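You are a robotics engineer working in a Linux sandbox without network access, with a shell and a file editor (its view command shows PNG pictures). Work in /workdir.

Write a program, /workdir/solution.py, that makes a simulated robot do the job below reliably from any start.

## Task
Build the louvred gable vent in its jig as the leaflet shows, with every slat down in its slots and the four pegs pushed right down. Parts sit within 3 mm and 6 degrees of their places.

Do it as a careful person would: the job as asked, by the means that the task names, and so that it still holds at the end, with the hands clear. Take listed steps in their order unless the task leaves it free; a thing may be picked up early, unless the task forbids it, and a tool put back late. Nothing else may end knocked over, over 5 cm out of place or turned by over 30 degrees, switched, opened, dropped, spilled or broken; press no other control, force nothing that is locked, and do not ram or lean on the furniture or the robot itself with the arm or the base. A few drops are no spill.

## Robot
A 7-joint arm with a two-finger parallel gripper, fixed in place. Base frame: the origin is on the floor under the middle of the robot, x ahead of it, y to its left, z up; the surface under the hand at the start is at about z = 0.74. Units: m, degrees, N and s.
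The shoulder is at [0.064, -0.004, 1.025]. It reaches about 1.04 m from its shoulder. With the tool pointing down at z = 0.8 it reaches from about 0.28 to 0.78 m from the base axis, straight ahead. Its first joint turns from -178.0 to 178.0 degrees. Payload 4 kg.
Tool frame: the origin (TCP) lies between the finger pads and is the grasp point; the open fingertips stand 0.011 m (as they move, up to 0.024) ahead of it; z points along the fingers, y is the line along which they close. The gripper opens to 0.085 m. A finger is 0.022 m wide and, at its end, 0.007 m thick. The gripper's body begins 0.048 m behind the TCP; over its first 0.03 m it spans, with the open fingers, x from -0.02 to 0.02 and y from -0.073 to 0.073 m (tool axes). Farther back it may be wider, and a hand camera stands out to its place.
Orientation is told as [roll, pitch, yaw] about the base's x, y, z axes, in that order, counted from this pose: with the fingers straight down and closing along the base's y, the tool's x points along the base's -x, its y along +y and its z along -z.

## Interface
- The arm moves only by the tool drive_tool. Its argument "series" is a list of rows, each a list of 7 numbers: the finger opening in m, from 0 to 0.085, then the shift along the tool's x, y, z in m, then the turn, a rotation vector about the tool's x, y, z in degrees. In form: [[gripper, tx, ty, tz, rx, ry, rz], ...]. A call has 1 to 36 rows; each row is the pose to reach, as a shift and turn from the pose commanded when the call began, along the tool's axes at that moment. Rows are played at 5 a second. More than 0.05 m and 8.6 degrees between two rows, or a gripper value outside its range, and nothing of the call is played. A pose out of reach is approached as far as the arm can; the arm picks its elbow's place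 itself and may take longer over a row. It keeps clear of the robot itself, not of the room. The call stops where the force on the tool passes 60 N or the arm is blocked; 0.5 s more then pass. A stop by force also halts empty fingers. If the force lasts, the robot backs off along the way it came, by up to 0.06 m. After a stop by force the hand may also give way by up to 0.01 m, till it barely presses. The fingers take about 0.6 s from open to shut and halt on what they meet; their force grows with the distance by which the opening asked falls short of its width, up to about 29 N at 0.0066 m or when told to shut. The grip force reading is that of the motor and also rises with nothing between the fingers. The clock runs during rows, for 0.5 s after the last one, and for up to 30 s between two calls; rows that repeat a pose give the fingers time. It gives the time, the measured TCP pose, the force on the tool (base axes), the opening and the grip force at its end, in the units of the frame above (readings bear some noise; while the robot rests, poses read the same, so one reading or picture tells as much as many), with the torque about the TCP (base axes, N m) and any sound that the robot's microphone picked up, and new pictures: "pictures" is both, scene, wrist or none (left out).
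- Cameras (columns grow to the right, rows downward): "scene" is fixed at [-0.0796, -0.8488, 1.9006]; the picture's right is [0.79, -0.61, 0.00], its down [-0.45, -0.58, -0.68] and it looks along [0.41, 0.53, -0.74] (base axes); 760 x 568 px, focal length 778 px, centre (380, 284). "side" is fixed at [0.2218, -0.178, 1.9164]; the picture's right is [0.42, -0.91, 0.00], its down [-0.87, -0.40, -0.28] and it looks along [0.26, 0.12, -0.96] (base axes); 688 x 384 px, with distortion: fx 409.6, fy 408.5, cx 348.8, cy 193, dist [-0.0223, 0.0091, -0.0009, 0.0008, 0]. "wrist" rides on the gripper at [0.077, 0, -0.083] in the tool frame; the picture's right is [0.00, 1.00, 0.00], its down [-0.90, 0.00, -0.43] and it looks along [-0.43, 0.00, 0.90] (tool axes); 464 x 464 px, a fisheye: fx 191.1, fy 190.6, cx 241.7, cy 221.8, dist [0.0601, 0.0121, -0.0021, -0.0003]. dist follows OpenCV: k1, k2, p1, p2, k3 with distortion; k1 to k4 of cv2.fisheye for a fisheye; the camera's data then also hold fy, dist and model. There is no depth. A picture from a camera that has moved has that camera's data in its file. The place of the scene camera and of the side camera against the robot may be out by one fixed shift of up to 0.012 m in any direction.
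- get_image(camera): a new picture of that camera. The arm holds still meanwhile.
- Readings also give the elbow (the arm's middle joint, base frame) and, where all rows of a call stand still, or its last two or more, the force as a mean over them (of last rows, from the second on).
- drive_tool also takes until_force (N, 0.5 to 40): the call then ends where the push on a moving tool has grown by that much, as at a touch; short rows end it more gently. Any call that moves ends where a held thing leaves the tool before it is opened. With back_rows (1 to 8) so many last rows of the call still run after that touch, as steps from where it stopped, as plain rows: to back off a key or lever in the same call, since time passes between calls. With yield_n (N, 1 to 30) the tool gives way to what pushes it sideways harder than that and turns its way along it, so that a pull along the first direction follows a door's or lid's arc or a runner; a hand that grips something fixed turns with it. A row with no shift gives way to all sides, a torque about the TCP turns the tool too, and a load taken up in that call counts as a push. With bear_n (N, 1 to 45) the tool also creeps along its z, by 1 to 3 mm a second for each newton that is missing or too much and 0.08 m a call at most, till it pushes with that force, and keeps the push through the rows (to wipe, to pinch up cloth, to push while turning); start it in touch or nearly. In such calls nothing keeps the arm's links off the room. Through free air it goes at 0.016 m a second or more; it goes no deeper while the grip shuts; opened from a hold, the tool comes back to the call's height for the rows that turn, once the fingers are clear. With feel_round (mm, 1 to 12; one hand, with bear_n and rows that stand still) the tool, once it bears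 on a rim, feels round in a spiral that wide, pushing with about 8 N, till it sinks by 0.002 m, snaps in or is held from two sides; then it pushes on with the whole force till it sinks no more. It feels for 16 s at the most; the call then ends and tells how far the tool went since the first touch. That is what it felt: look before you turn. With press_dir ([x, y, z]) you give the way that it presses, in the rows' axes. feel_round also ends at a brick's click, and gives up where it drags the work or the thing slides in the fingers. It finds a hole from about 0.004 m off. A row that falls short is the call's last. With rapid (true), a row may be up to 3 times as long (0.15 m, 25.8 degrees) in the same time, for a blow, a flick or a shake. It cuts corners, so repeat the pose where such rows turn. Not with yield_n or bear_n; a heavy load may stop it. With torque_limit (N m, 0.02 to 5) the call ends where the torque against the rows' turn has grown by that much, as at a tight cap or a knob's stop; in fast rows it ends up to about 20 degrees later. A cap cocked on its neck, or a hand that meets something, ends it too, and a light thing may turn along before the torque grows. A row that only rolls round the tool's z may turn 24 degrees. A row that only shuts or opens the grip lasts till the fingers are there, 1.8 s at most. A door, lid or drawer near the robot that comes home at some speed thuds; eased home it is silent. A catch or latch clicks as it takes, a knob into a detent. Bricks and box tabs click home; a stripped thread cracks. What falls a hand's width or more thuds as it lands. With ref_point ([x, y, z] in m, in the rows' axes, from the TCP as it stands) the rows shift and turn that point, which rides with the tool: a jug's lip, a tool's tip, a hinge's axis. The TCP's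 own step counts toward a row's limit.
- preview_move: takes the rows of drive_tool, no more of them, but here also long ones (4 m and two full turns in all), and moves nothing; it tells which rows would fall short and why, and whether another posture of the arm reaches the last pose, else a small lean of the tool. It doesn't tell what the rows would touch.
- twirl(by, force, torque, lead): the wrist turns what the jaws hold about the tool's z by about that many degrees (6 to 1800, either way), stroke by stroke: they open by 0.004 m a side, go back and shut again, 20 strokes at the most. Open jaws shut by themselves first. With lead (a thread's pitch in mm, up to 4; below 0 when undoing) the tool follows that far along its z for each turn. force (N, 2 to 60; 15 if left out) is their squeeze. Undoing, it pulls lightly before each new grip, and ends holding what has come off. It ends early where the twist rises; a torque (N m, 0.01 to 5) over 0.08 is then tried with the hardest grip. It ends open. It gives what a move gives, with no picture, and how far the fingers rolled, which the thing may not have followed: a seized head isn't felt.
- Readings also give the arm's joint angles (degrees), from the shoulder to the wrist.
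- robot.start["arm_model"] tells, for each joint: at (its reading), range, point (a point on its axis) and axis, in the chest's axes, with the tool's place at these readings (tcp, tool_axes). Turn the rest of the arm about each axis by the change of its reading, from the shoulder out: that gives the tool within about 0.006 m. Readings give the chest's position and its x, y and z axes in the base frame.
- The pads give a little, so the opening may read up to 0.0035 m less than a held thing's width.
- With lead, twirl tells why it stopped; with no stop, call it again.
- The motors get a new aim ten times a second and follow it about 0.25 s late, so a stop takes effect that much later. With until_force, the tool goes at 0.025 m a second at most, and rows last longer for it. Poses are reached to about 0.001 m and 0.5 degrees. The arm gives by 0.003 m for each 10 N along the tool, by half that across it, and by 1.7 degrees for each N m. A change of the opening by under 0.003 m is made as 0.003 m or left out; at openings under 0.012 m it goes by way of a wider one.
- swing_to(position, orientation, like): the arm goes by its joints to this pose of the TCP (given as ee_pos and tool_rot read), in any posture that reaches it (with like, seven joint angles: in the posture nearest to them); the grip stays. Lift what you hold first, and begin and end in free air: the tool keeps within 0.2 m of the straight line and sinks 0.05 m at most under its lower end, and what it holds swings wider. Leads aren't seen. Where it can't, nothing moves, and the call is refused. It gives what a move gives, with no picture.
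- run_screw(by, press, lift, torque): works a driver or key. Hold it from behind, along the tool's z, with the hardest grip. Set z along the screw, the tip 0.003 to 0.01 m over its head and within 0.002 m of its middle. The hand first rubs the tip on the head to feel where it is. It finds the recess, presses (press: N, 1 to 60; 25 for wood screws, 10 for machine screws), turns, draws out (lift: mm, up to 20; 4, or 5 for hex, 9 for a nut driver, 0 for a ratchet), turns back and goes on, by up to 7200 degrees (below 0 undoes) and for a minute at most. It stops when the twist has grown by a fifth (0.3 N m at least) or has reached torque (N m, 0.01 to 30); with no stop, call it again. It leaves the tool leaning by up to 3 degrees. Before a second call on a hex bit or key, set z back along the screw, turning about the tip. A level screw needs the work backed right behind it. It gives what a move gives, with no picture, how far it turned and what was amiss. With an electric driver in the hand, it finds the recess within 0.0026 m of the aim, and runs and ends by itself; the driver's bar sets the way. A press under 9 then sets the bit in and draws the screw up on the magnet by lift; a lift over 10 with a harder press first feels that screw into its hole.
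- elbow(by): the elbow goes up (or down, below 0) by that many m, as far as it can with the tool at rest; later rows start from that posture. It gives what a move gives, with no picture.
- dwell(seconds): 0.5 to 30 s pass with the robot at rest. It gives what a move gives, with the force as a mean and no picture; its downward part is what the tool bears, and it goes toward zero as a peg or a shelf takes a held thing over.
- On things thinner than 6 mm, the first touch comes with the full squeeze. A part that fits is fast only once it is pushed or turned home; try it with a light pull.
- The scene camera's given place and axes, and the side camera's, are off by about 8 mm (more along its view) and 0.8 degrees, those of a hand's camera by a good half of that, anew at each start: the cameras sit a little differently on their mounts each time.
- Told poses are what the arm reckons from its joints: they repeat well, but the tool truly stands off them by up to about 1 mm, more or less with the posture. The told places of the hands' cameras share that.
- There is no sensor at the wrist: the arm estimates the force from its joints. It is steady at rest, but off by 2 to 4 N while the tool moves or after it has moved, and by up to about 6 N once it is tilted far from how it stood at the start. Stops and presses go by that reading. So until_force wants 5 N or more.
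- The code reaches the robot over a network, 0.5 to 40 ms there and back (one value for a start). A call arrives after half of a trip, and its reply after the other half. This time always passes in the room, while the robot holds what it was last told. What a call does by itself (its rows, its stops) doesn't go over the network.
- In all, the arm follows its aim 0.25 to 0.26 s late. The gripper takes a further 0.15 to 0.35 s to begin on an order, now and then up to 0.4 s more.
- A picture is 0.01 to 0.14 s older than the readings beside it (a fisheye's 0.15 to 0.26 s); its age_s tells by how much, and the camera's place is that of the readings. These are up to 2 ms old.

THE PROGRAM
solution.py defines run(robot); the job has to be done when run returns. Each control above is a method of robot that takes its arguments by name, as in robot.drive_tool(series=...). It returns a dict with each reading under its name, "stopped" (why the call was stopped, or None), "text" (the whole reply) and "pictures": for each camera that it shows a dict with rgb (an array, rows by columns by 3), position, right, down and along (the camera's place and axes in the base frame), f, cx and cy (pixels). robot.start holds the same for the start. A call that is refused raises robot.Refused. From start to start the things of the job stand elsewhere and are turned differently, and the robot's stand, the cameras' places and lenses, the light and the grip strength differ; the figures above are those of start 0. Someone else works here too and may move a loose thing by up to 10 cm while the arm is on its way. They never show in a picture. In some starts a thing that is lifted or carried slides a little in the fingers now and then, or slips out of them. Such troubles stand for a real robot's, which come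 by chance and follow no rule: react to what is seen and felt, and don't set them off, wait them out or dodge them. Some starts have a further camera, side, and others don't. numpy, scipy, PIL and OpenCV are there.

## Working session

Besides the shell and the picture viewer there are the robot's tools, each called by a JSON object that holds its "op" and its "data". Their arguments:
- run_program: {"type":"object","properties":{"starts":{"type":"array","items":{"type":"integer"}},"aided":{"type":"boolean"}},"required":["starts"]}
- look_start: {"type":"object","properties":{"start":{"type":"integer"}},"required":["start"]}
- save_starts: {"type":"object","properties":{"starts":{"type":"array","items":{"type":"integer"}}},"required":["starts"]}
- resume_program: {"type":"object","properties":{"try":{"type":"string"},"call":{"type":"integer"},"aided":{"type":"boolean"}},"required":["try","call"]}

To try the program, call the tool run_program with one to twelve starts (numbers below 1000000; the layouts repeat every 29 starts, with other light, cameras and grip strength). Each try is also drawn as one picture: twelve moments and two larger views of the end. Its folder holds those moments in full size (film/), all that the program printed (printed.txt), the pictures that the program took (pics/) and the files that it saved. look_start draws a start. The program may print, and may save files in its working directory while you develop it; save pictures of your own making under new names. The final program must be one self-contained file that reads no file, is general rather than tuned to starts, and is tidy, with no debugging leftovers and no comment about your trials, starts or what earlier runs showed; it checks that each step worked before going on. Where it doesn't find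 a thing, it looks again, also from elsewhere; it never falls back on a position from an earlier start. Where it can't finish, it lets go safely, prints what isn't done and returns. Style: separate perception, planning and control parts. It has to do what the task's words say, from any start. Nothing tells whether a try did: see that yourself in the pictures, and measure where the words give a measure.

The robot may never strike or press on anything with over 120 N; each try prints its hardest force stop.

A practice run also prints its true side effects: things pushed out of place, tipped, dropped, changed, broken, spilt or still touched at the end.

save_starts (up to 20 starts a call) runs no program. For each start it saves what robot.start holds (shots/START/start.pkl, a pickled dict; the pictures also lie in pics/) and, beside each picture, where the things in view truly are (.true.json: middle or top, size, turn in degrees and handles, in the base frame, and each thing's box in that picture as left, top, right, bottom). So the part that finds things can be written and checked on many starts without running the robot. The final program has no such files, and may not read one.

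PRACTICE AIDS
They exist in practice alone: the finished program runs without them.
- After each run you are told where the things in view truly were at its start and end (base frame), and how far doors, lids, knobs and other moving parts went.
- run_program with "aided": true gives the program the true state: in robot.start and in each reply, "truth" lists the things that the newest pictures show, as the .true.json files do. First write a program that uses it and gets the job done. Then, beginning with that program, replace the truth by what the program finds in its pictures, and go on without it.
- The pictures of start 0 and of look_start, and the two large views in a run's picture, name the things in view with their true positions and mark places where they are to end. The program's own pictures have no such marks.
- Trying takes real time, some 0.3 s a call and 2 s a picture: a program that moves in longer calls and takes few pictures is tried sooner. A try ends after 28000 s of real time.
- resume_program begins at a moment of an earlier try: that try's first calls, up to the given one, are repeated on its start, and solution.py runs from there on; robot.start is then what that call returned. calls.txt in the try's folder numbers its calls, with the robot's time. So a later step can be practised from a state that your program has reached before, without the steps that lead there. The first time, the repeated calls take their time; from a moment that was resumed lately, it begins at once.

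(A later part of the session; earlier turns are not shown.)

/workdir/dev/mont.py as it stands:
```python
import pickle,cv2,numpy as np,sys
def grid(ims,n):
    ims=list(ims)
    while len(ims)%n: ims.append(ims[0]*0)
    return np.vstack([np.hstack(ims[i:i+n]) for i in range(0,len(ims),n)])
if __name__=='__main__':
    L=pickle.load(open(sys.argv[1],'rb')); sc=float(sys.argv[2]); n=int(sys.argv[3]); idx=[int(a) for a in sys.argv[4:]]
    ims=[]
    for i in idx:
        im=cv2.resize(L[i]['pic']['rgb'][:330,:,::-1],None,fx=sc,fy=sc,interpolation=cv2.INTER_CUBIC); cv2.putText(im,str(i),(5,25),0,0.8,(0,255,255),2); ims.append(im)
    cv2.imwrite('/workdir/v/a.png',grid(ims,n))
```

View /workdir/v/b.png

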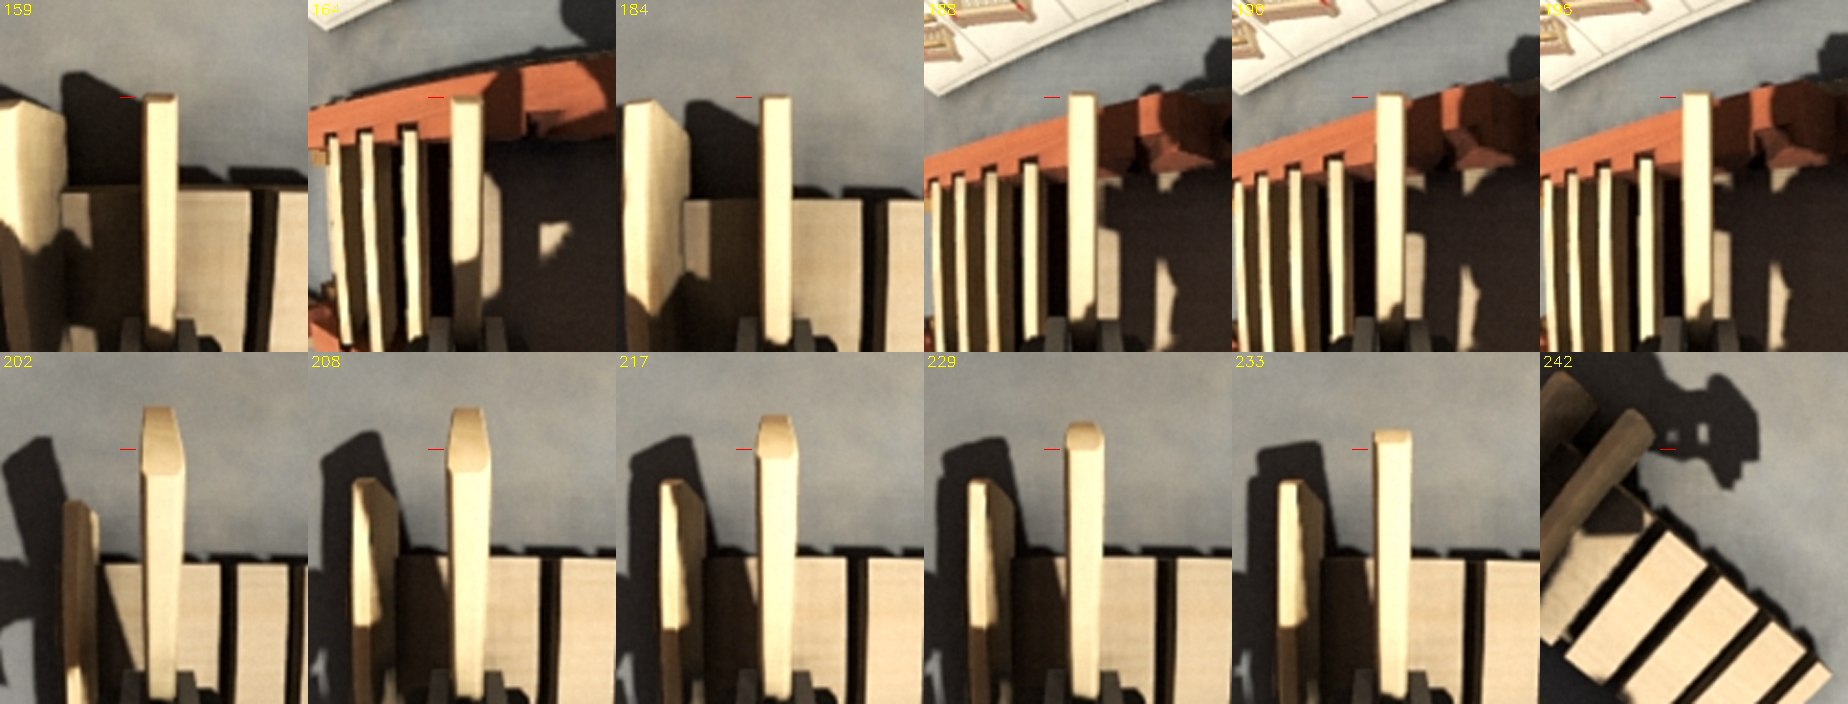

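{"op": "run_program", "data": {"starts": [222794,502877,53929,440906,804712,31415,271828,161803,999331,65537,424243,380001]}}

```text
start 222794: the program ran to its end; ended at 866 s after 369 calls; force stops 0; side effects: none; picture: runs/034_start222794/film.png
truly, at the start (base frame, m): front jamb middle [0.326, -0.026, 0.765], turned 94.0 degrees; louvre slat middle [0.618, 0.452, 0.776], turned -94.0 degrees; louvre slat middle [0.616, 0.416, 0.776], turned -94.0 degrees; louvre slat middle [0.613, 0.381, 0.776], turned -94.0 degrees; louvre slat middle [0.611, 0.345, 0.776], turned -94.0 degrees; louvre slat middle [0.609, 0.309, 0.776], turned -94.0 degrees; louvre slat middle [0.607, 0.273, 0.776], turned -94.0 degrees; notched rail middle [0.506, -0.222, 0.765], turned 8.0 degrees; notched rail middle [0.476, -0.29, 0.765], turned 1.0 degrees; cover strip middle [0.532, -0.352, 0.747], turned 0.0 degrees; cover strip middle [0.47, -0.457, 0.747], turned 178.0 degrees; tall peg middle [0.417, 0.379, 0.79], turned -89.0 degrees; tall peg middle [0.417, 0.343, 0.79], turned -89.0 degrees; tall peg middle [0.418, 0.307, 0.79], turned -89.0 degrees; tall peg middle [0.419, 0.271, 0.79], turned -89.0 degrees; narrow peg block middle [0.418, 0.325, 0.756], turned -89.0 degrees
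truly, at the end (base frame, m): front jamb middle [0.458, 0.02, 0.777], turned -90.0 degrees; louvre slat middle [0.535, -0.071, 0.777], turned -90.0 degrees; louvre slat middle [0.536, -0.033, 0.777], turned -90.0 degrees; louvre slat middle [0.536, 0.005, 0.777], turned -90.0 degrees; louvre slat middle [0.536, 0.043, 0.777], turned -90.0 degrees; louvre slat middle [0.536, 0.081, 0.777], turned -90.0 degrees; louvre slat middle [0.536, 0.119, 0.777], turned -90.0 degrees; notched rail middle [0.536, -0.12, 0.777], turned 0.0 degrees; notched rail middle [0.536, 0.16, 0.777], turned 0.0 degrees; cover strip middle [0.613, 0.02, 0.81], turned 90.0 degrees; cover strip middle [0.459, 0.021, 0.81], turned -90.0 degrees; tall peg middle [0.612, -0.12, 0.794], turned -90.0 degrees; tall peg middle [0.613, 0.16, 0.795], turned -89.0 degrees; tall peg middle [0.459, -0.12, 0.795], turned -90.0 degrees; tall peg middle [0.459, 0.16, 0.795], turned -90.0 degrees; narrow peg block middle [0.418, 0.325, 0.756], turned -89.0 degrees

start 502877: the program ran to its end; ended at 900 s after 386 calls; force stops 0; side effects: none; picture: runs/034_start502877/film.png
truly, at the start (base frame, m): front jamb middle [0.427, 0.273, 0.765], turned -38.0 degrees; louvre slat middle [0.251, 0.696, 0.776], turned -46.0 degrees; louvre slat middle [0.276, 0.67, 0.776], turned -46.0 degrees; louvre slat middle [0.301, 0.644, 0.776], turned -46.0 degrees; louvre slat middle [0.326, 0.618, 0.776], turned -46.0 degrees; louvre slat middle [0.351, 0.593, 0.776], turned -46.0 degrees; louvre slat middle [0.376, 0.567, 0.776], turned -46.0 degrees; notched rail middle [0.679, 0.241, 0.765], turned 50.0 degrees; notched rail middle [0.712, 0.184, 0.765], turned 42.0 degrees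; cover strip middle [0.734, 0.13, 0.747], turned 45.0 degrees; cover strip middle [0.853, 0.055, 0.747], turned 42.0 degrees; tall peg middle [0.15, 0.533, 0.79], turned -37.0 degrees; tall peg middle [0.179, 0.512, 0.79], turned -37.0 degrees; tall peg middle [0.208, 0.49, 0.79], turned -37.0 degrees; tall peg middle [0.236, 0.468, 0.79], turned -37.0 degrees; narrow peg block middle [0.193, 0.501, 0.756], turned -37.0 degrees
truly, at the end (base frame, m): front jamb middle [0.451, 0.339, 0.777], turned -45.0 degrees; louvre slat middle [0.57, 0.329, 0.777], turned -45.0 degrees; louvre slat middle [0.543, 0.356, 0.777], turned -45.0 degrees; louvre slat middle [0.517, 0.383, 0.777], turned -45.0 degrees; louvre slat middle [0.49, 0.41, 0.777], turned -45.0 degrees; louvre slat middle [0.463, 0.437, 0.777], turned -45.0 degrees; louvre slat middle [0.436, 0.463, 0.777], turned -45.0 degrees; notched rail middle [0.406, 0.492, 0.777], turned 45.0 degrees; notched rail middle [0.605, 0.294, 0.777], turned 45.0 degrees; cover strip middle [0.56, 0.447, 0.81], turned 135.0 degrees; cover strip middle [0.451, 0.339, 0.81], turned 135.0 degrees; tall peg middle [0.659, 0.348, 0.794], turned -15.0 degrees; tall peg middle [0.461, 0.546, 0.795], turned -45.0 degrees; tall peg middle [0.55, 0.24, 0.795], turned -44.0 degrees; tall peg middle [0.352, 0.437, 0.795], turned -45.0 degrees; narrow peg block middle [0.193, 0.501, 0.756], turned -37.0 degrees
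Trouble with slat 2: it slipped out of the fingers.

start 53929: the program ran to its end; ended at 888 s after 382 calls; force stops 0; side effects: none; picture: runs/034_start53929/film.png
truly, at the start (base frame, m): front jamb middle [0.385, 0.209, 0.765], turned -52.0 degrees; louvre slat middle [0.212, 0.697, 0.776], turned -46.0 degrees; louvre slat middle [0.237, 0.671, 0.776], turned -46.0 degrees; louvre slat middle [0.262, 0.645, 0.776], turned -46.0 degrees; louvre slat middle [0.287, 0.619, 0.776], turned -46.0 degrees; louvre slat middle [0.311, 0.593, 0.776], turned -46.0 degrees; louvre slat middle [0.336, 0.567, 0.776], turned -46.0 degrees; notched rail middle [0.617, 0.116, 0.765], turned 33.0 degrees; notched rail middle [0.696, 0.079, 0.765], turned 43.0 degrees; cover strip middle [0.77, 0.06, 0.747], turned 39.0 degrees; cover strip middle [0.829, -0.063, 0.747], turned -140.0 degrees; tall peg middle [0.127, 0.457, 0.79], turned -24.0 degrees; tall peg middle [0.16, 0.442, 0.79], turned -24.0 degrees; tall peg middle [0.193, 0.427, 0.79], turned -24.0 degrees; tall peg middle [0.226, 0.413, 0.79], turned -24.0 degrees; back jamb middle [0.56, 0.376, 0.777], turned -45.0 degrees
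truly, at the end (base frame, m): front jamb middle [0.451, 0.268, 0.777], turned -45.0 degrees; louvre slat middle [0.57, 0.258, 0.777], turned -45.0 degrees; louvre slat middle [0.543, 0.285, 0.777], turned -45.0 degrees; louvre slat middle [0.516, 0.312, 0.777], turned -45.0 degrees; louvre slat middle [0.49, 0.339, 0.777], turned -45.0 degrees; louvre slat middle [0.463, 0.366, 0.777], turned -45.0 degrees; louvre slat middle [0.436, 0.393, 0.777], turned -45.0 degrees; notched rail middle [0.605, 0.224, 0.777], turned 45.0 degrees; notched rail middle [0.407, 0.421, 0.777], turned 45.0 degrees; cover strip middle [0.561, 0.376, 0.81], turned 135.0 degrees; cover strip middle [0.452, 0.268, 0.81], turned -45.0 degrees; tall peg middle [0.659, 0.278, 0.795], turned -39.0 degrees; tall peg middle [0.461, 0.476, 0.795], turned -44.0 degrees; tall peg middle [0.55, 0.169, 0.795], turned -40.0 degrees; tall peg middle [0.352, 0.367, 0.795], turned -42.0 degrees; narrow peg block middle [0.177, 0.435, 0.756], turned -24.0 degrees
Trouble with cover strip 1: it is not where it was.

start 440906: the program ran to its end; ended at 928 s after 397 calls; force stops 0; side effects: none; picture: runs/034_start440906/film.png
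truly, at the start (base frame, m): front jamb middle [0.482, 0.201, 0.765], turned -50.0 degrees; louvre slat middle [0.248, 0.626, 0.776], turned -30.0 degrees; louvre slat middle [0.279, 0.608, 0.776], turned -30.0 degrees; louvre slat middle [0.31, 0.59, 0.776], turned -30.0 degrees; louvre slat middle [0.341, 0.572, 0.776], turned -30.0 degrees; louvre slat middle [0.373, 0.555, 0.776], turned -30.0 degrees; louvre slat middle [0.404, 0.537, 0.776], turned -30.0 degrees; notched rail middle [0.771, 0.198, 0.765], turned 62.0 degrees; notched rail middle [0.74, 0.05, 0.765], turned 46.0 degrees; cover strip middle [0.814, 0.04, 0.747], turned 43.0 degrees; cover strip middle [0.92, -0.038, 0.747], turned -113.0 degrees; tall peg middle [0.252, 0.464, 0.79], turned -43.0 degrees; tall peg middle [0.278, 0.44, 0.79], turned -43.0 degrees; tall peg middle [0.305, 0.416, 0.79], turned -43.0 degrees; tall peg middle [0.331, 0.391, 0.79], turned -43.0 degrees; narrow peg block middle [0.291, 0.428, 0.756], turned -43.0 degrees
truly, at the end (base frame, m): front jamb middle [0.522, 0.268, 0.777], turned -45.0 degrees; louvre slat middle [0.507, 0.392, 0.777], turned -45.0 degrees; louvre slat middle [0.534, 0.365, 0.777], turned -45.0 degrees; louvre slat middle [0.561, 0.338, 0.777], turned -45.0 degrees; louvre slat middle [0.587, 0.311, 0.777], turned -45.0 degrees; louvre slat middle [0.614, 0.285, 0.777], turned -45.0 degrees; louvre slat middle [0.641, 0.257, 0.777], turned -45.0 degrees; notched rail middle [0.478, 0.421, 0.777], turned 45.0 degrees; notched rail middle [0.676, 0.223, 0.777], turned 45.0 degrees; cover strip middle [0.632, 0.376, 0.81], turned 135.0 degrees; cover strip middle [0.523, 0.267, 0.81], turned -45.0 degrees; tall peg middle [0.73,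 0.277, 0.795], turned -1.0 degrees; tall peg middle [0.533, 0.475, 0.794], turned -47.0 degrees; tall peg middle [0.621, 0.168, 0.795], turned -41.0 degrees; tall peg middle [0.424, 0.367, 0.795], turned -45.0 degrees; narrow peg block middle [0.292, 0.428, 0.756], turned -43.0 degrees

start 804712: the program ran to its end; ended at 925 s after 393 calls; force stops 0; side effects: none; picture: runs/034_start804712/film.png
truly, at the start (base frame, m): front jamb middle [0.356, 0.174, 0.765], turned 133.0 degrees; louvre slat middle [0.149, 0.61, 0.776], turned -11.0 degrees; louvre slat middle [0.184, 0.603, 0.776], turned -11.0 degrees; louvre slat middle [0.219, 0.596, 0.776], turned -11.0 degrees; louvre slat middle [0.255, 0.59, 0.776], turned -11.0 degrees; louvre slat middle [0.29, 0.583, 0.776], turned -11.0 degrees; louvre slat middle [0.325, 0.576, 0.776], turned -11.0 degrees; notched rail middle [0.685, 0.216, 0.765], turned 41.0 degrees; notched rail middle [0.744, 0.129, 0.765], turned 41.0 degrees; cover strip middle [0.719, 0.031, 0.747], turned 45.0 degrees; cover strip middle [0.885, 0.035, 0.747], turned 45.0 degrees; tall peg middle [0.142, 0.413, 0.79], turned -47.0 degrees; tall peg middle [0.166, 0.387, 0.79], turned -47.0 degrees; tall peg middle [0.191, 0.36, 0.79], turned -47.0 degrees; tall peg middle [0.216, 0.334, 0.79], turned -47.0 degrees; narrow peg block middle [0.179, 0.373, 0.756], turned -47.0 degrees
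truly, at the end (base frame, m): front jamb middle [0.452, 0.267, 0.777], turned -45.0 degrees; louvre slat middle [0.436, 0.392, 0.777], turned -45.0 degrees; louvre slat middle [0.463, 0.366, 0.777], turned -45.0 degrees; louvre slat middle [0.49, 0.339, 0.777], turned -45.0 degrees; louvre slat middle [0.516, 0.311, 0.777], turned -45.0 degrees; louvre slat middle [0.543, 0.285, 0.777], turned -45.0 degrees; louvre slat middle [0.57, 0.257, 0.777], turned -45.0 degrees; notched rail middle [0.407, 0.421, 0.777], turned 45.0 degrees; notched rail middle [0.605, 0.223, 0.777], turned 45.0 degrees; cover strip middle [0.56, 0.377, 0.81], turned 135.0 degrees; cover strip middle [0.452, 0.267, 0.81], turned 135.0 degrees; tall peg middle [0.353, 0.367, 0.795], turned 141.0 degrees; tall peg middle [0.551, 0.168, 0.795], turned 62.0 degrees; tall peg middle [0.461, 0.476, 0.794], turned 142.0 degrees; tall peg middle [0.659, 0.278, 0.794], turned 143.0 degrees; narrow peg block middle [0.179, 0.374, 0.756], turned -47.0 degrees
Trouble with peg 3: it slipped out of the fingers.

start 31415: the program ran to its end; ended at 902 s after 381 calls; force stops 0; side effects: none; picture: runs/034_start31415/film.png
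truly, at the start (base frame, m): front jamb middle [0.319, -0.043, 0.765], turned -88.0 degrees; louvre slat middle [0.582, 0.345, 0.776], turned -84.0 degrees; louvre slat middle [0.586, 0.309, 0.776], turned -84.0 degrees; louvre slat middle [0.589, 0.273, 0.776], turned -84.0 degrees; louvre slat middle [0.593, 0.237, 0.776], turned -84.0 degrees; louvre slat middle [0.596, 0.201, 0.776], turned -84.0 degrees; louvre slat middle [0.6, 0.165, 0.776], turned -84.0 degrees; notched rail middle [0.515, -0.342, 0.765], turned -9.0 degrees; notched rail middle [0.731, -0.404, 0.765], turned -149.0 degrees; cover strip middle [0.467, -0.67, 0.747], turned 178.0 degrees; cover strip middle [0.484, -0.527, 0.747], turned 177.0 degrees; tall peg middle [0.416, 0.278, 0.79], turned -106.0 degrees; tall peg middle [0.406, 0.243, 0.79], turned -106.0 degrees; tall peg middle [0.397, 0.209, 0.79], turned -106.0 degrees; tall peg middle [0.387, 0.174, 0.79], turned -106.0 degrees; back jamb middle [0.612, -0.13, 0.777], turned -90.0 degrees
truly, at the end (base frame, m): front jamb middle [0.458, -0.13, 0.777], turned -90.0 degrees; louvre slat middle [0.536, -0.031, 0.777], turned -90.0 degrees; louvre slat middle [0.535, -0.069, 0.777], turned -90.0 degrees; louvre slat middle [0.536, -0.107, 0.777], turned -90.0 degrees; louvre slat middle [0.535, -0.145, 0.777], turned -90.0 degrees; louvre slat middle [0.536, -0.183, 0.777], turned -90.0 degrees; louvre slat middle [0.535, -0.221, 0.777], turned -90.0 degrees; notched rail middle [0.536, -0.27, 0.777], turned 0.0 degrees; notched rail middle [0.536, 0.01, 0.777], turned -180.0 degrees; cover strip middle [0.459, -0.13, 0.81], turned -90.0 degrees; cover strip middle [0.613, -0.13, 0.81], turned -90.0 degrees; tall peg middle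 [0.613, -0.27, 0.795], turned -105.0 degrees; tall peg middle [0.613, 0.01, 0.795], turned -90.0 degrees; tall peg middle [0.458, -0.27, 0.794], turned -92.0 degrees; tall peg middle [0.459, 0.01, 0.795], turned -91.0 degrees; back jamb middle [0.612, -0.13, 0.777], turned -90.0 degrees

start 271828: the program ran to its end; ended at 904 s after 376 calls; force stops 0; side effects: none; picture: runs/034_start271828/film.png
truly, at the start (base frame, m): front jamb middle [0.355, -0.047, 0.765], turned -71.0 degrees; louvre slat middle [0.517, 0.381, 0.776], turned -85.0 degrees; louvre slat middle [0.521, 0.345, 0.776], turned -85.0 degrees; louvre slat middle [0.524, 0.309, 0.776], turned -85.0 degrees; louvre slat middle [0.527, 0.274, 0.776], turned -85.0 degrees; louvre slat middle [0.53, 0.238, 0.776], turned -85.0 degrees; louvre slat middle [0.534, 0.202, 0.776], turned -85.0 degrees; notched rail middle [0.468, -0.295, 0.765], turned 161.0 degrees; notched rail middle [0.479, -0.407, 0.765], turned 12.0 degrees; cover strip middle [0.526, -0.613, 0.747], turned -13.0 degrees; cover strip middle [0.498, -0.504, 0.747], turned 2.0 degrees; tall peg middle [0.402, 0.267, 0.79], turned -88.0 degrees; tall peg middle [0.403, 0.231, 0.79], turned -88.0 degrees; tall peg middle [0.404, 0.195, 0.79], turned -88.0 degrees; tall peg middle [0.405, 0.159, 0.79], turned -88.0 degrees; back jamb middle [0.612, -0.08, 0.777], turned -90.0 degrees
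truly, at the end (base frame, m): front jamb middle [0.458, -0.08, 0.777], turned -90.0 degrees; louvre slat middle [0.536, -0.171, 0.777], turned -90.0 degrees; louvre slat middle [0.536, -0.133, 0.777], turned -90.0 degrees; louvre slat middle [0.536, -0.095, 0.777], turned -90.0 degrees; louvre slat middle [0.537, -0.057, 0.777], turned -90.0 degrees; louvre slat middle [0.536, -0.019, 0.777], turned -90.0 degrees; louvre slat middle [0.537, 0.019, 0.777], turned -90.0 degrees; notched rail middle [0.536, 0.06, 0.777], turned 180.0 degrees; notched rail middle [0.536, -0.22, 0.777], turned 0.0 degrees; cover strip middle [0.459, -0.079, 0.81], turned 90.0 degrees; cover strip middle [0.613, -0.08, 0.81], turned 90.0 degrees; tall peg middle [0.613, -0.22, 0.795], turned -90.0 degrees; tall peg middle [0.613, 0.06, 0.795], turned -90.0 degrees; tall peg middle [0.459, -0.22, 0.794], turned -79.0 degrees; tall peg middle [0.459, 0.06, 0.795], turned -88.0 degrees; narrow peg block middle [0.404, 0.214, 0.756], turned -88.0 degrees

start 161803: the program ran to its end; ended at 915 s after 391 calls; force stops 0; side effects: none; picture: runs/034_start161803/film.png
truly, at the start (base frame, m): front jamb middle [0.381, 0.169, 0.765], turned -36.0 degrees; louvre slat middle [0.231, 0.626, 0.776], turned -49.0 degrees; louvre slat middle [0.255, 0.598, 0.776], turned -49.0 degrees; louvre slat middle [0.278, 0.571, 0.776], turned -49.0 degrees; louvre slat middle [0.302, 0.544, 0.776], turned -49.0 degrees; louvre slat middle [0.326, 0.517, 0.776], turned -49.0 degrees; louvre slat middle [0.349, 0.49, 0.776], turned -49.0 degrees; notched rail middle [0.699, 0.179, 0.765], turned 37.0 degrees; notched rail middle [0.688, 0.088, 0.765], turned 45.0 degrees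; cover strip middle [0.793, -0.068, 0.747], turned -148.0 degrees; cover strip middle [0.756, 0.064, 0.747], turned 50.0 degrees; tall peg middle [0.21, 0.457, 0.79], turned -69.0 degrees; tall peg middle [0.223, 0.423, 0.79], turned -69.0 degrees; tall peg middle [0.236, 0.39, 0.79], turned -69.0 degrees; tall peg middle [0.249, 0.356, 0.79], turned -69.0 degrees; narrow peg block middle [0.23, 0.406, 0.756], turned -69.0 degrees
truly, at the end (base frame, m): front jamb middle [0.451, 0.268, 0.777], turned -45.0 degrees; louvre slat middle [0.436, 0.393, 0.777], turned -45.0 degrees; louvre slat middle [0.463, 0.366, 0.777], turned -45.0 degrees; louvre slat middle [0.49, 0.339, 0.777], turned -45.0 degrees; louvre slat middle [0.516, 0.311, 0.777], turned -45.0 degrees; louvre slat middle [0.543, 0.285, 0.777], turned -45.0 degrees; louvre slat middle [0.57, 0.258, 0.777], turned -45.0 degrees; notched rail middle [0.407, 0.421, 0.777], turned 45.0 degrees; notched rail middle [0.605, 0.223, 0.777], turned 45.0 degrees; cover strip middle [0.452, 0.268, 0.81], turned -45.0 degrees; cover strip middle [0.56, 0.377, 0.81], turned 135.0 degrees; tall peg middle [0.353, 0.367, 0.795], turned 134.0 degrees; tall peg middle [0.551, 0.169, 0.795], turned 139.0 degrees; tall peg middle [0.461, 0.476, 0.795], turned 134.0 degrees; tall peg middle [0.659, 0.278, 0.795], turned 134.0 degrees; narrow peg block middle [0.23, 0.406, 0.756], turned -69.0 degrees
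Trouble with slat 5: it slipped out of the fingers.

start 999331: the program ran to its end; ended at 945 s after 394 calls; force stops 0; side effects: none; picture: runs/034_start999331/film.png
truly, at the start (base frame, m): front jamb middle [0.356, 0.174, 0.765], turned 133.0 degrees; louvre slat middle [0.149, 0.61, 0.776], turned -11.0 degrees; louvre slat middle [0.184, 0.603, 0.776], turned -11.0 degrees; louvre slat middle [0.219, 0.596, 0.776], turned -11.0 degrees; louvre slat middle [0.255, 0.59, 0.776], turned -11.0 degrees; louvre slat middle [0.29, 0.583, 0.776], turned -11.0 degrees; louvre slat middle [0.325, 0.576, 0.776], turned -11.0 degrees; notched rail middle [0.685, 0.216, 0.765], turned 41.0 degrees; notched rail middle [0.744, 0.129, 0.765], turned 41.0 degrees; cover strip middle [0.719, 0.031, 0.747], turned 45.0 degrees; cover strip middle [0.885, 0.035, 0.747], turned 45.0 degrees; tall peg middle [0.142, 0.413, 0.79], turned -47.0 degrees; tall peg middle [0.166, 0.387, 0.79], turned -47.0 degrees; tall peg middle [0.191, 0.36, 0.79], turned -47.0 degrees; tall peg middle [0.216, 0.334, 0.79], turned -47.0 degrees
truly, at the end (base frame, m): front jamb middle [0.451, 0.268, 0.777], turned -45.0 degrees; louvre slat middle [0.57, 0.258, 0.777], turned -45.0 degrees; louvre slat middle [0.544, 0.286, 0.777], turned -45.0 degrees; louvre slat middle [0.517, 0.312, 0.777], turned -45.0 degrees; louvre slat middle [0.49, 0.339, 0.777], turned -45.0 degrees; louvre slat middle [0.463, 0.366, 0.777], turned -45.0 degrees; louvre slat middle [0.436, 0.393, 0.777], turned -45.0 degrees; notched rail middle [0.407, 0.422, 0.777], turned 45.0 degrees; notched rail middle [0.605, 0.224, 0.777], turned 45.0 degrees; cover strip middle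 [0.56, 0.377, 0.81], turned 135.0 degrees; cover strip middle [0.451, 0.268, 0.81], turned 135.0 degrees; tall peg middle [0.352, 0.367, 0.795], turned 144.0 degrees; tall peg middle [0.551, 0.169, 0.794], turned 137.0 degrees; tall peg middle [0.461, 0.476, 0.795], turned 149.0 degrees; tall peg middle [0.659, 0.278, 0.795], turned 142.0 degrees; narrow peg block middle [0.18, 0.374, 0.756], turned -47.0 degrees
Trouble with slat 1: it slipped out of the fingers.

start 65537: the program ran to its end; ended at 915 s after 383 calls; force stops 0; side effects: none; picture: runs/034_start65537/film.png
truly, at the start (base frame, m): front jamb middle [0.361, 0.258, 0.765], turned -44.0 degrees; louvre slat middle [0.26, 0.684, 0.776], turned -54.0 degrees; louvre slat middle [0.281, 0.655, 0.776], turned -54.0 degrees; louvre slat middle [0.303, 0.626, 0.776], turned -54.0 degrees; louvre slat middle [0.324, 0.596, 0.776], turned -54.0 degrees; louvre slat middle [0.345, 0.567, 0.776], turned -54.0 degrees; louvre slat middle [0.366, 0.538, 0.776], turned -54.0 degrees; notched rail middle [0.675, 0.166, 0.765], turned 38.0 degrees; notched rail middle [0.722, 0.127, 0.765], turned 45.0 degrees; cover strip middle [0.787, 0.094, 0.747], turned 45.0 degrees; cover strip middle [0.844, -0.021, 0.747], turned 71.0 degrees; tall peg middle [0.187, 0.537, 0.79], turned -55.0 degrees; tall peg middle [0.208, 0.507, 0.79], turned -55.0 degrees; tall peg middle [0.229, 0.478, 0.79], turned -55.0 degrees; tall peg middle [0.249, 0.448, 0.79], turned -55.0 degrees; narrow peg block middle [0.218, 0.492, 0.756], turned -55.0 degrees
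truly, at the end (base frame, m): front jamb middle [0.487, 0.303, 0.777], turned -45.0 degrees; louvre slat middle [0.498, 0.401, 0.777], turned -45.0 degrees; louvre slat middle [0.471, 0.428, 0.777], turned -45.0 degrees; louvre slat middle [0.526, 0.374, 0.777], turned -45.0 degrees; louvre slat middle [0.552, 0.347, 0.777], turned -45.0 degrees; louvre slat middle [0.579, 0.321, 0.777], turned -45.0 degrees; louvre slat middle [0.606, 0.294, 0.777], turned -45.0 degrees; notched rail middle [0.641, 0.259, 0.777], turned 45.0 degrees; notched rail middle [0.443, 0.456, 0.777], turned 45.0 degrees; cover strip middle [0.596, 0.411, 0.81], turned 135.0 degrees; cover strip middle [0.487, 0.303, 0.81], turned 135.0 degrees; tall peg middle [0.695, 0.313, 0.795], turned 31.0 degrees; tall peg middle [0.497, 0.511, 0.795], turned -46.0 degrees; tall peg middle [0.586, 0.204, 0.795], turned -42.0 degrees; tall peg middle [0.388, 0.402, 0.794], turned -45.0 degrees; back jamb middle [0.596, 0.412, 0.777], turned -45.0 degrees

start 424243: the program ran to its end; ended at 934 s after 383 calls; force stops 0; side effects: none; picture: runs/034_start424243/film.png
truly, at the start (base frame, m): front jamb middle [0.224, 0.293, 0.765], turned -42.0 degrees; louvre slat middle [0.102, 0.684, 0.776], turned -20.0 degrees; louvre slat middle [0.135, 0.672, 0.776], turned -20.0 degrees; louvre slat middle [0.169, 0.659, 0.776], turned -20.0 degrees; louvre slat middle [0.203, 0.647, 0.776], turned -20.0 degrees; louvre slat middle [0.237, 0.634, 0.776], turned -20.0 degrees; louvre slat middle [0.27, 0.622, 0.776], turned -20.0 degrees; notched rail middle [0.638, 0.226, 0.765], turned 71.0 degrees; notched rail middle [0.444, 0.2, 0.765], turned -50.0 degrees; cover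 strip middle [0.671, 0.064, 0.747], turned 53.0 degrees; cover strip middle [0.815, 0.037, 0.747], turned 41.0 degrees; tall peg middle [0.053, 0.572, 0.79], turned -64.0 degrees; tall peg middle [0.069, 0.54, 0.79], turned -64.0 degrees; tall peg middle [0.085, 0.508, 0.79], turned -64.0 degrees; tall peg middle [0.101, 0.475, 0.79], turned -64.0 degrees
truly, at the end (base frame, m): front jamb middle [0.38, 0.339, 0.777], turned -45.0 degrees; louvre slat middle [0.499, 0.328, 0.777], turned -45.0 degrees; louvre slat middle [0.472, 0.356, 0.777], turned -45.0 degrees; louvre slat middle [0.446, 0.383, 0.777], turned -45.0 degrees; louvre slat middle [0.419, 0.41, 0.777], turned -45.0 degrees; louvre slat middle [0.392, 0.437, 0.777], turned -45.0 degrees; louvre slat middle [0.365, 0.463, 0.777], turned -45.0 degrees; notched rail middle [0.534, 0.295, 0.777], turned -135.0 degrees; notched rail middle [0.336, 0.492, 0.777], turned -135.0 degrees; cover strip middle [0.49, 0.447, 0.81], turned 135.0 degrees; cover strip middle [0.38, 0.34, 0.81], turned 135.0 degrees; tall peg middle [0.281, 0.438, 0.794], turned 135.0 degrees; tall peg middle [0.479, 0.24, 0.795], turned 135.0 degrees; tall peg middle [0.391, 0.546, 0.794], turned 135.0 degrees; tall peg middle [0.588, 0.349, 0.794], turned 135.0 degrees; back jamb middle [0.489, 0.447, 0.777], turned -45.0 degrees

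start 380001: the program ran to its end; ended at 879 s after 368 calls; force stops 0; side effects: none; picture: runs/034_start380001/film.png
truly, at the start (base frame, m): front jamb middle [0.448, 0.2, 0.765], turned -44.0 degrees; louvre slat middle [0.174, 0.764, 0.776], turned -66.0 degrees; louvre slat middle [0.189, 0.732, 0.776], turned -66.0 degrees; louvre slat middle [0.203, 0.699, 0.776], turned -66.0 degrees; louvre slat middle [0.218, 0.666, 0.776], turned -66.0 degrees; louvre slat middle [0.233, 0.633, 0.776], turned -66.0 degrees; louvre slat middle [0.248, 0.6, 0.776], turned -66.0 degrees; notched rail middle [0.557, 0.27, 0.765], turned 17.0 degrees; notched rail middle [0.685, 0.214, 0.765], turned 54.0 degrees; cover strip middle [0.847, 0.2, 0.747], turned -134.0 degrees; cover strip middle [0.695, 0.125, 0.747], turned 45.0 degrees; tall peg middle [0.122, 0.566, 0.79], turned -64.0 degrees; tall peg middle [0.137, 0.534, 0.79], turned -64.0 degrees; tall peg middle [0.153, 0.501, 0.79], turned -64.0 degrees; tall peg middle [0.169, 0.469, 0.79], turned -64.0 degrees
truly, at the end (base frame, m): front jamb middle [0.38, 0.409, 0.777], turned -45.0 degrees; louvre slat middle [0.499, 0.399, 0.777], turned -45.0 degrees; louvre slat middle [0.473, 0.427, 0.777], turned -45.0 degrees; louvre slat middle [0.446, 0.454, 0.777], turned -45.0 degrees; louvre slat middle [0.418, 0.48, 0.777], turned -45.0 degrees; louvre slat middle [0.392, 0.508, 0.777], turned -45.0 degrees; louvre slat middle [0.365, 0.535, 0.777], turned -45.0 degrees; notched rail middle [0.336, 0.563, 0.777], turned 45.0 degrees; notched rail middle [0.534, 0.365, 0.777], turned 45.0 degrees; cover strip middle [0.38, 0.41, 0.81], turned -45.0 degrees; cover strip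 middle [0.488, 0.519, 0.81], turned 135.0 degrees; tall peg middle [0.588, 0.419, 0.794], turned -57.0 degrees; tall peg middle [0.39, 0.618, 0.795], turned 18.0 degrees; tall peg middle [0.479, 0.311, 0.795], turned -59.0 degrees; tall peg middle [0.281, 0.509, 0.795], turned -52.0 degrees; narrow peg block middle [0.145, 0.518, 0.756], turned -64.0 degrees
```

```bash
cd /workdir; md5sum solution.py runs/03[124]_*/solution.py | cut -d' ' -f1 | sort | uniq -c; cat runs/03[124]_*/printed.txt | sed 's/.*: //' | sort | uniq -c; grep -l slipped runs/03[124]_*/printed.txt | wc -l; grep -n "print(" solution.py; cd dev; python3 - <<'E'
import cv2,glob
from mont import grid
ims=[]
for d in sorted(glob.glob('/workdir/runs/034_*')):
    f=sorted(glob.glob(d+'/film/*'))
    im=cv2.imread(d+'/film.png')[400:600,960:1280]
    im=cv2.resize(im,None,fx=1.4,fy=1.4,interpolation=cv2.INTER_CUBIC); cv2.putText(im,d.split('start')[1],(40,270),0,0.5,(0,255,255),1); ims.append(im)
cv2.imwrite('/workdir/v/c.png',grid(ims,4))
E
```

```text
     37 04a1e8df05b7b0dfeefd6a8f48468665
      2 it doesn't go in.
      4 it is not where it was.
     11 it slipped out of the fingers.
9
1907:                print(f"Trouble with {seat.label}: {reason}.")
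2118:        print(f"Not done: {builder.step} and all steps after it, because {trouble}.")
```

View /workdir/v/c.png

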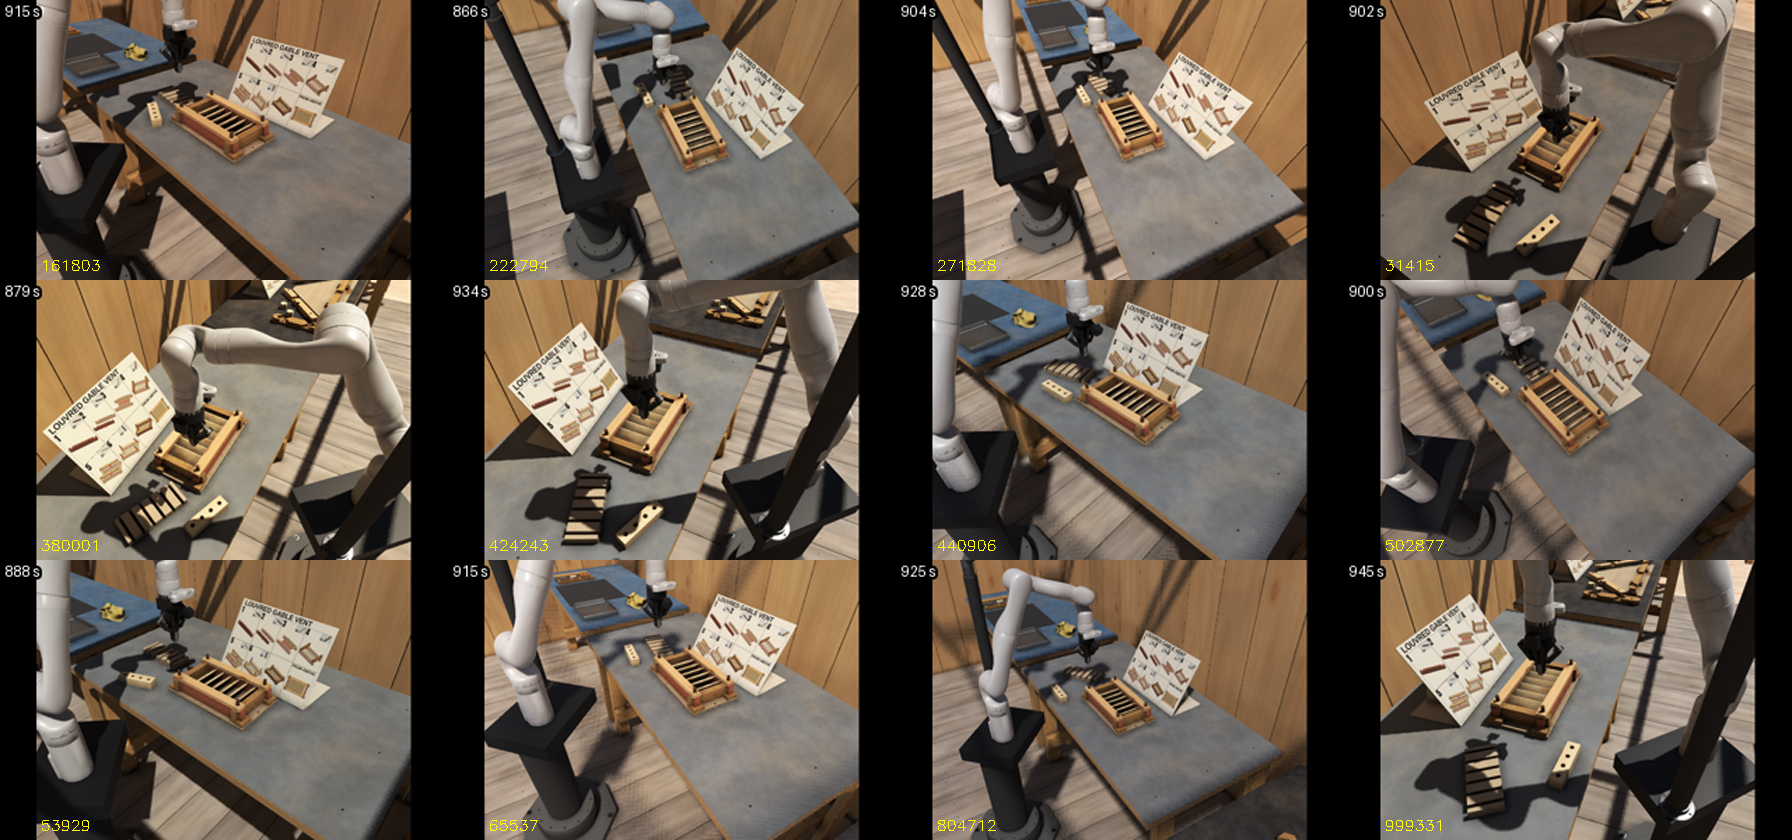

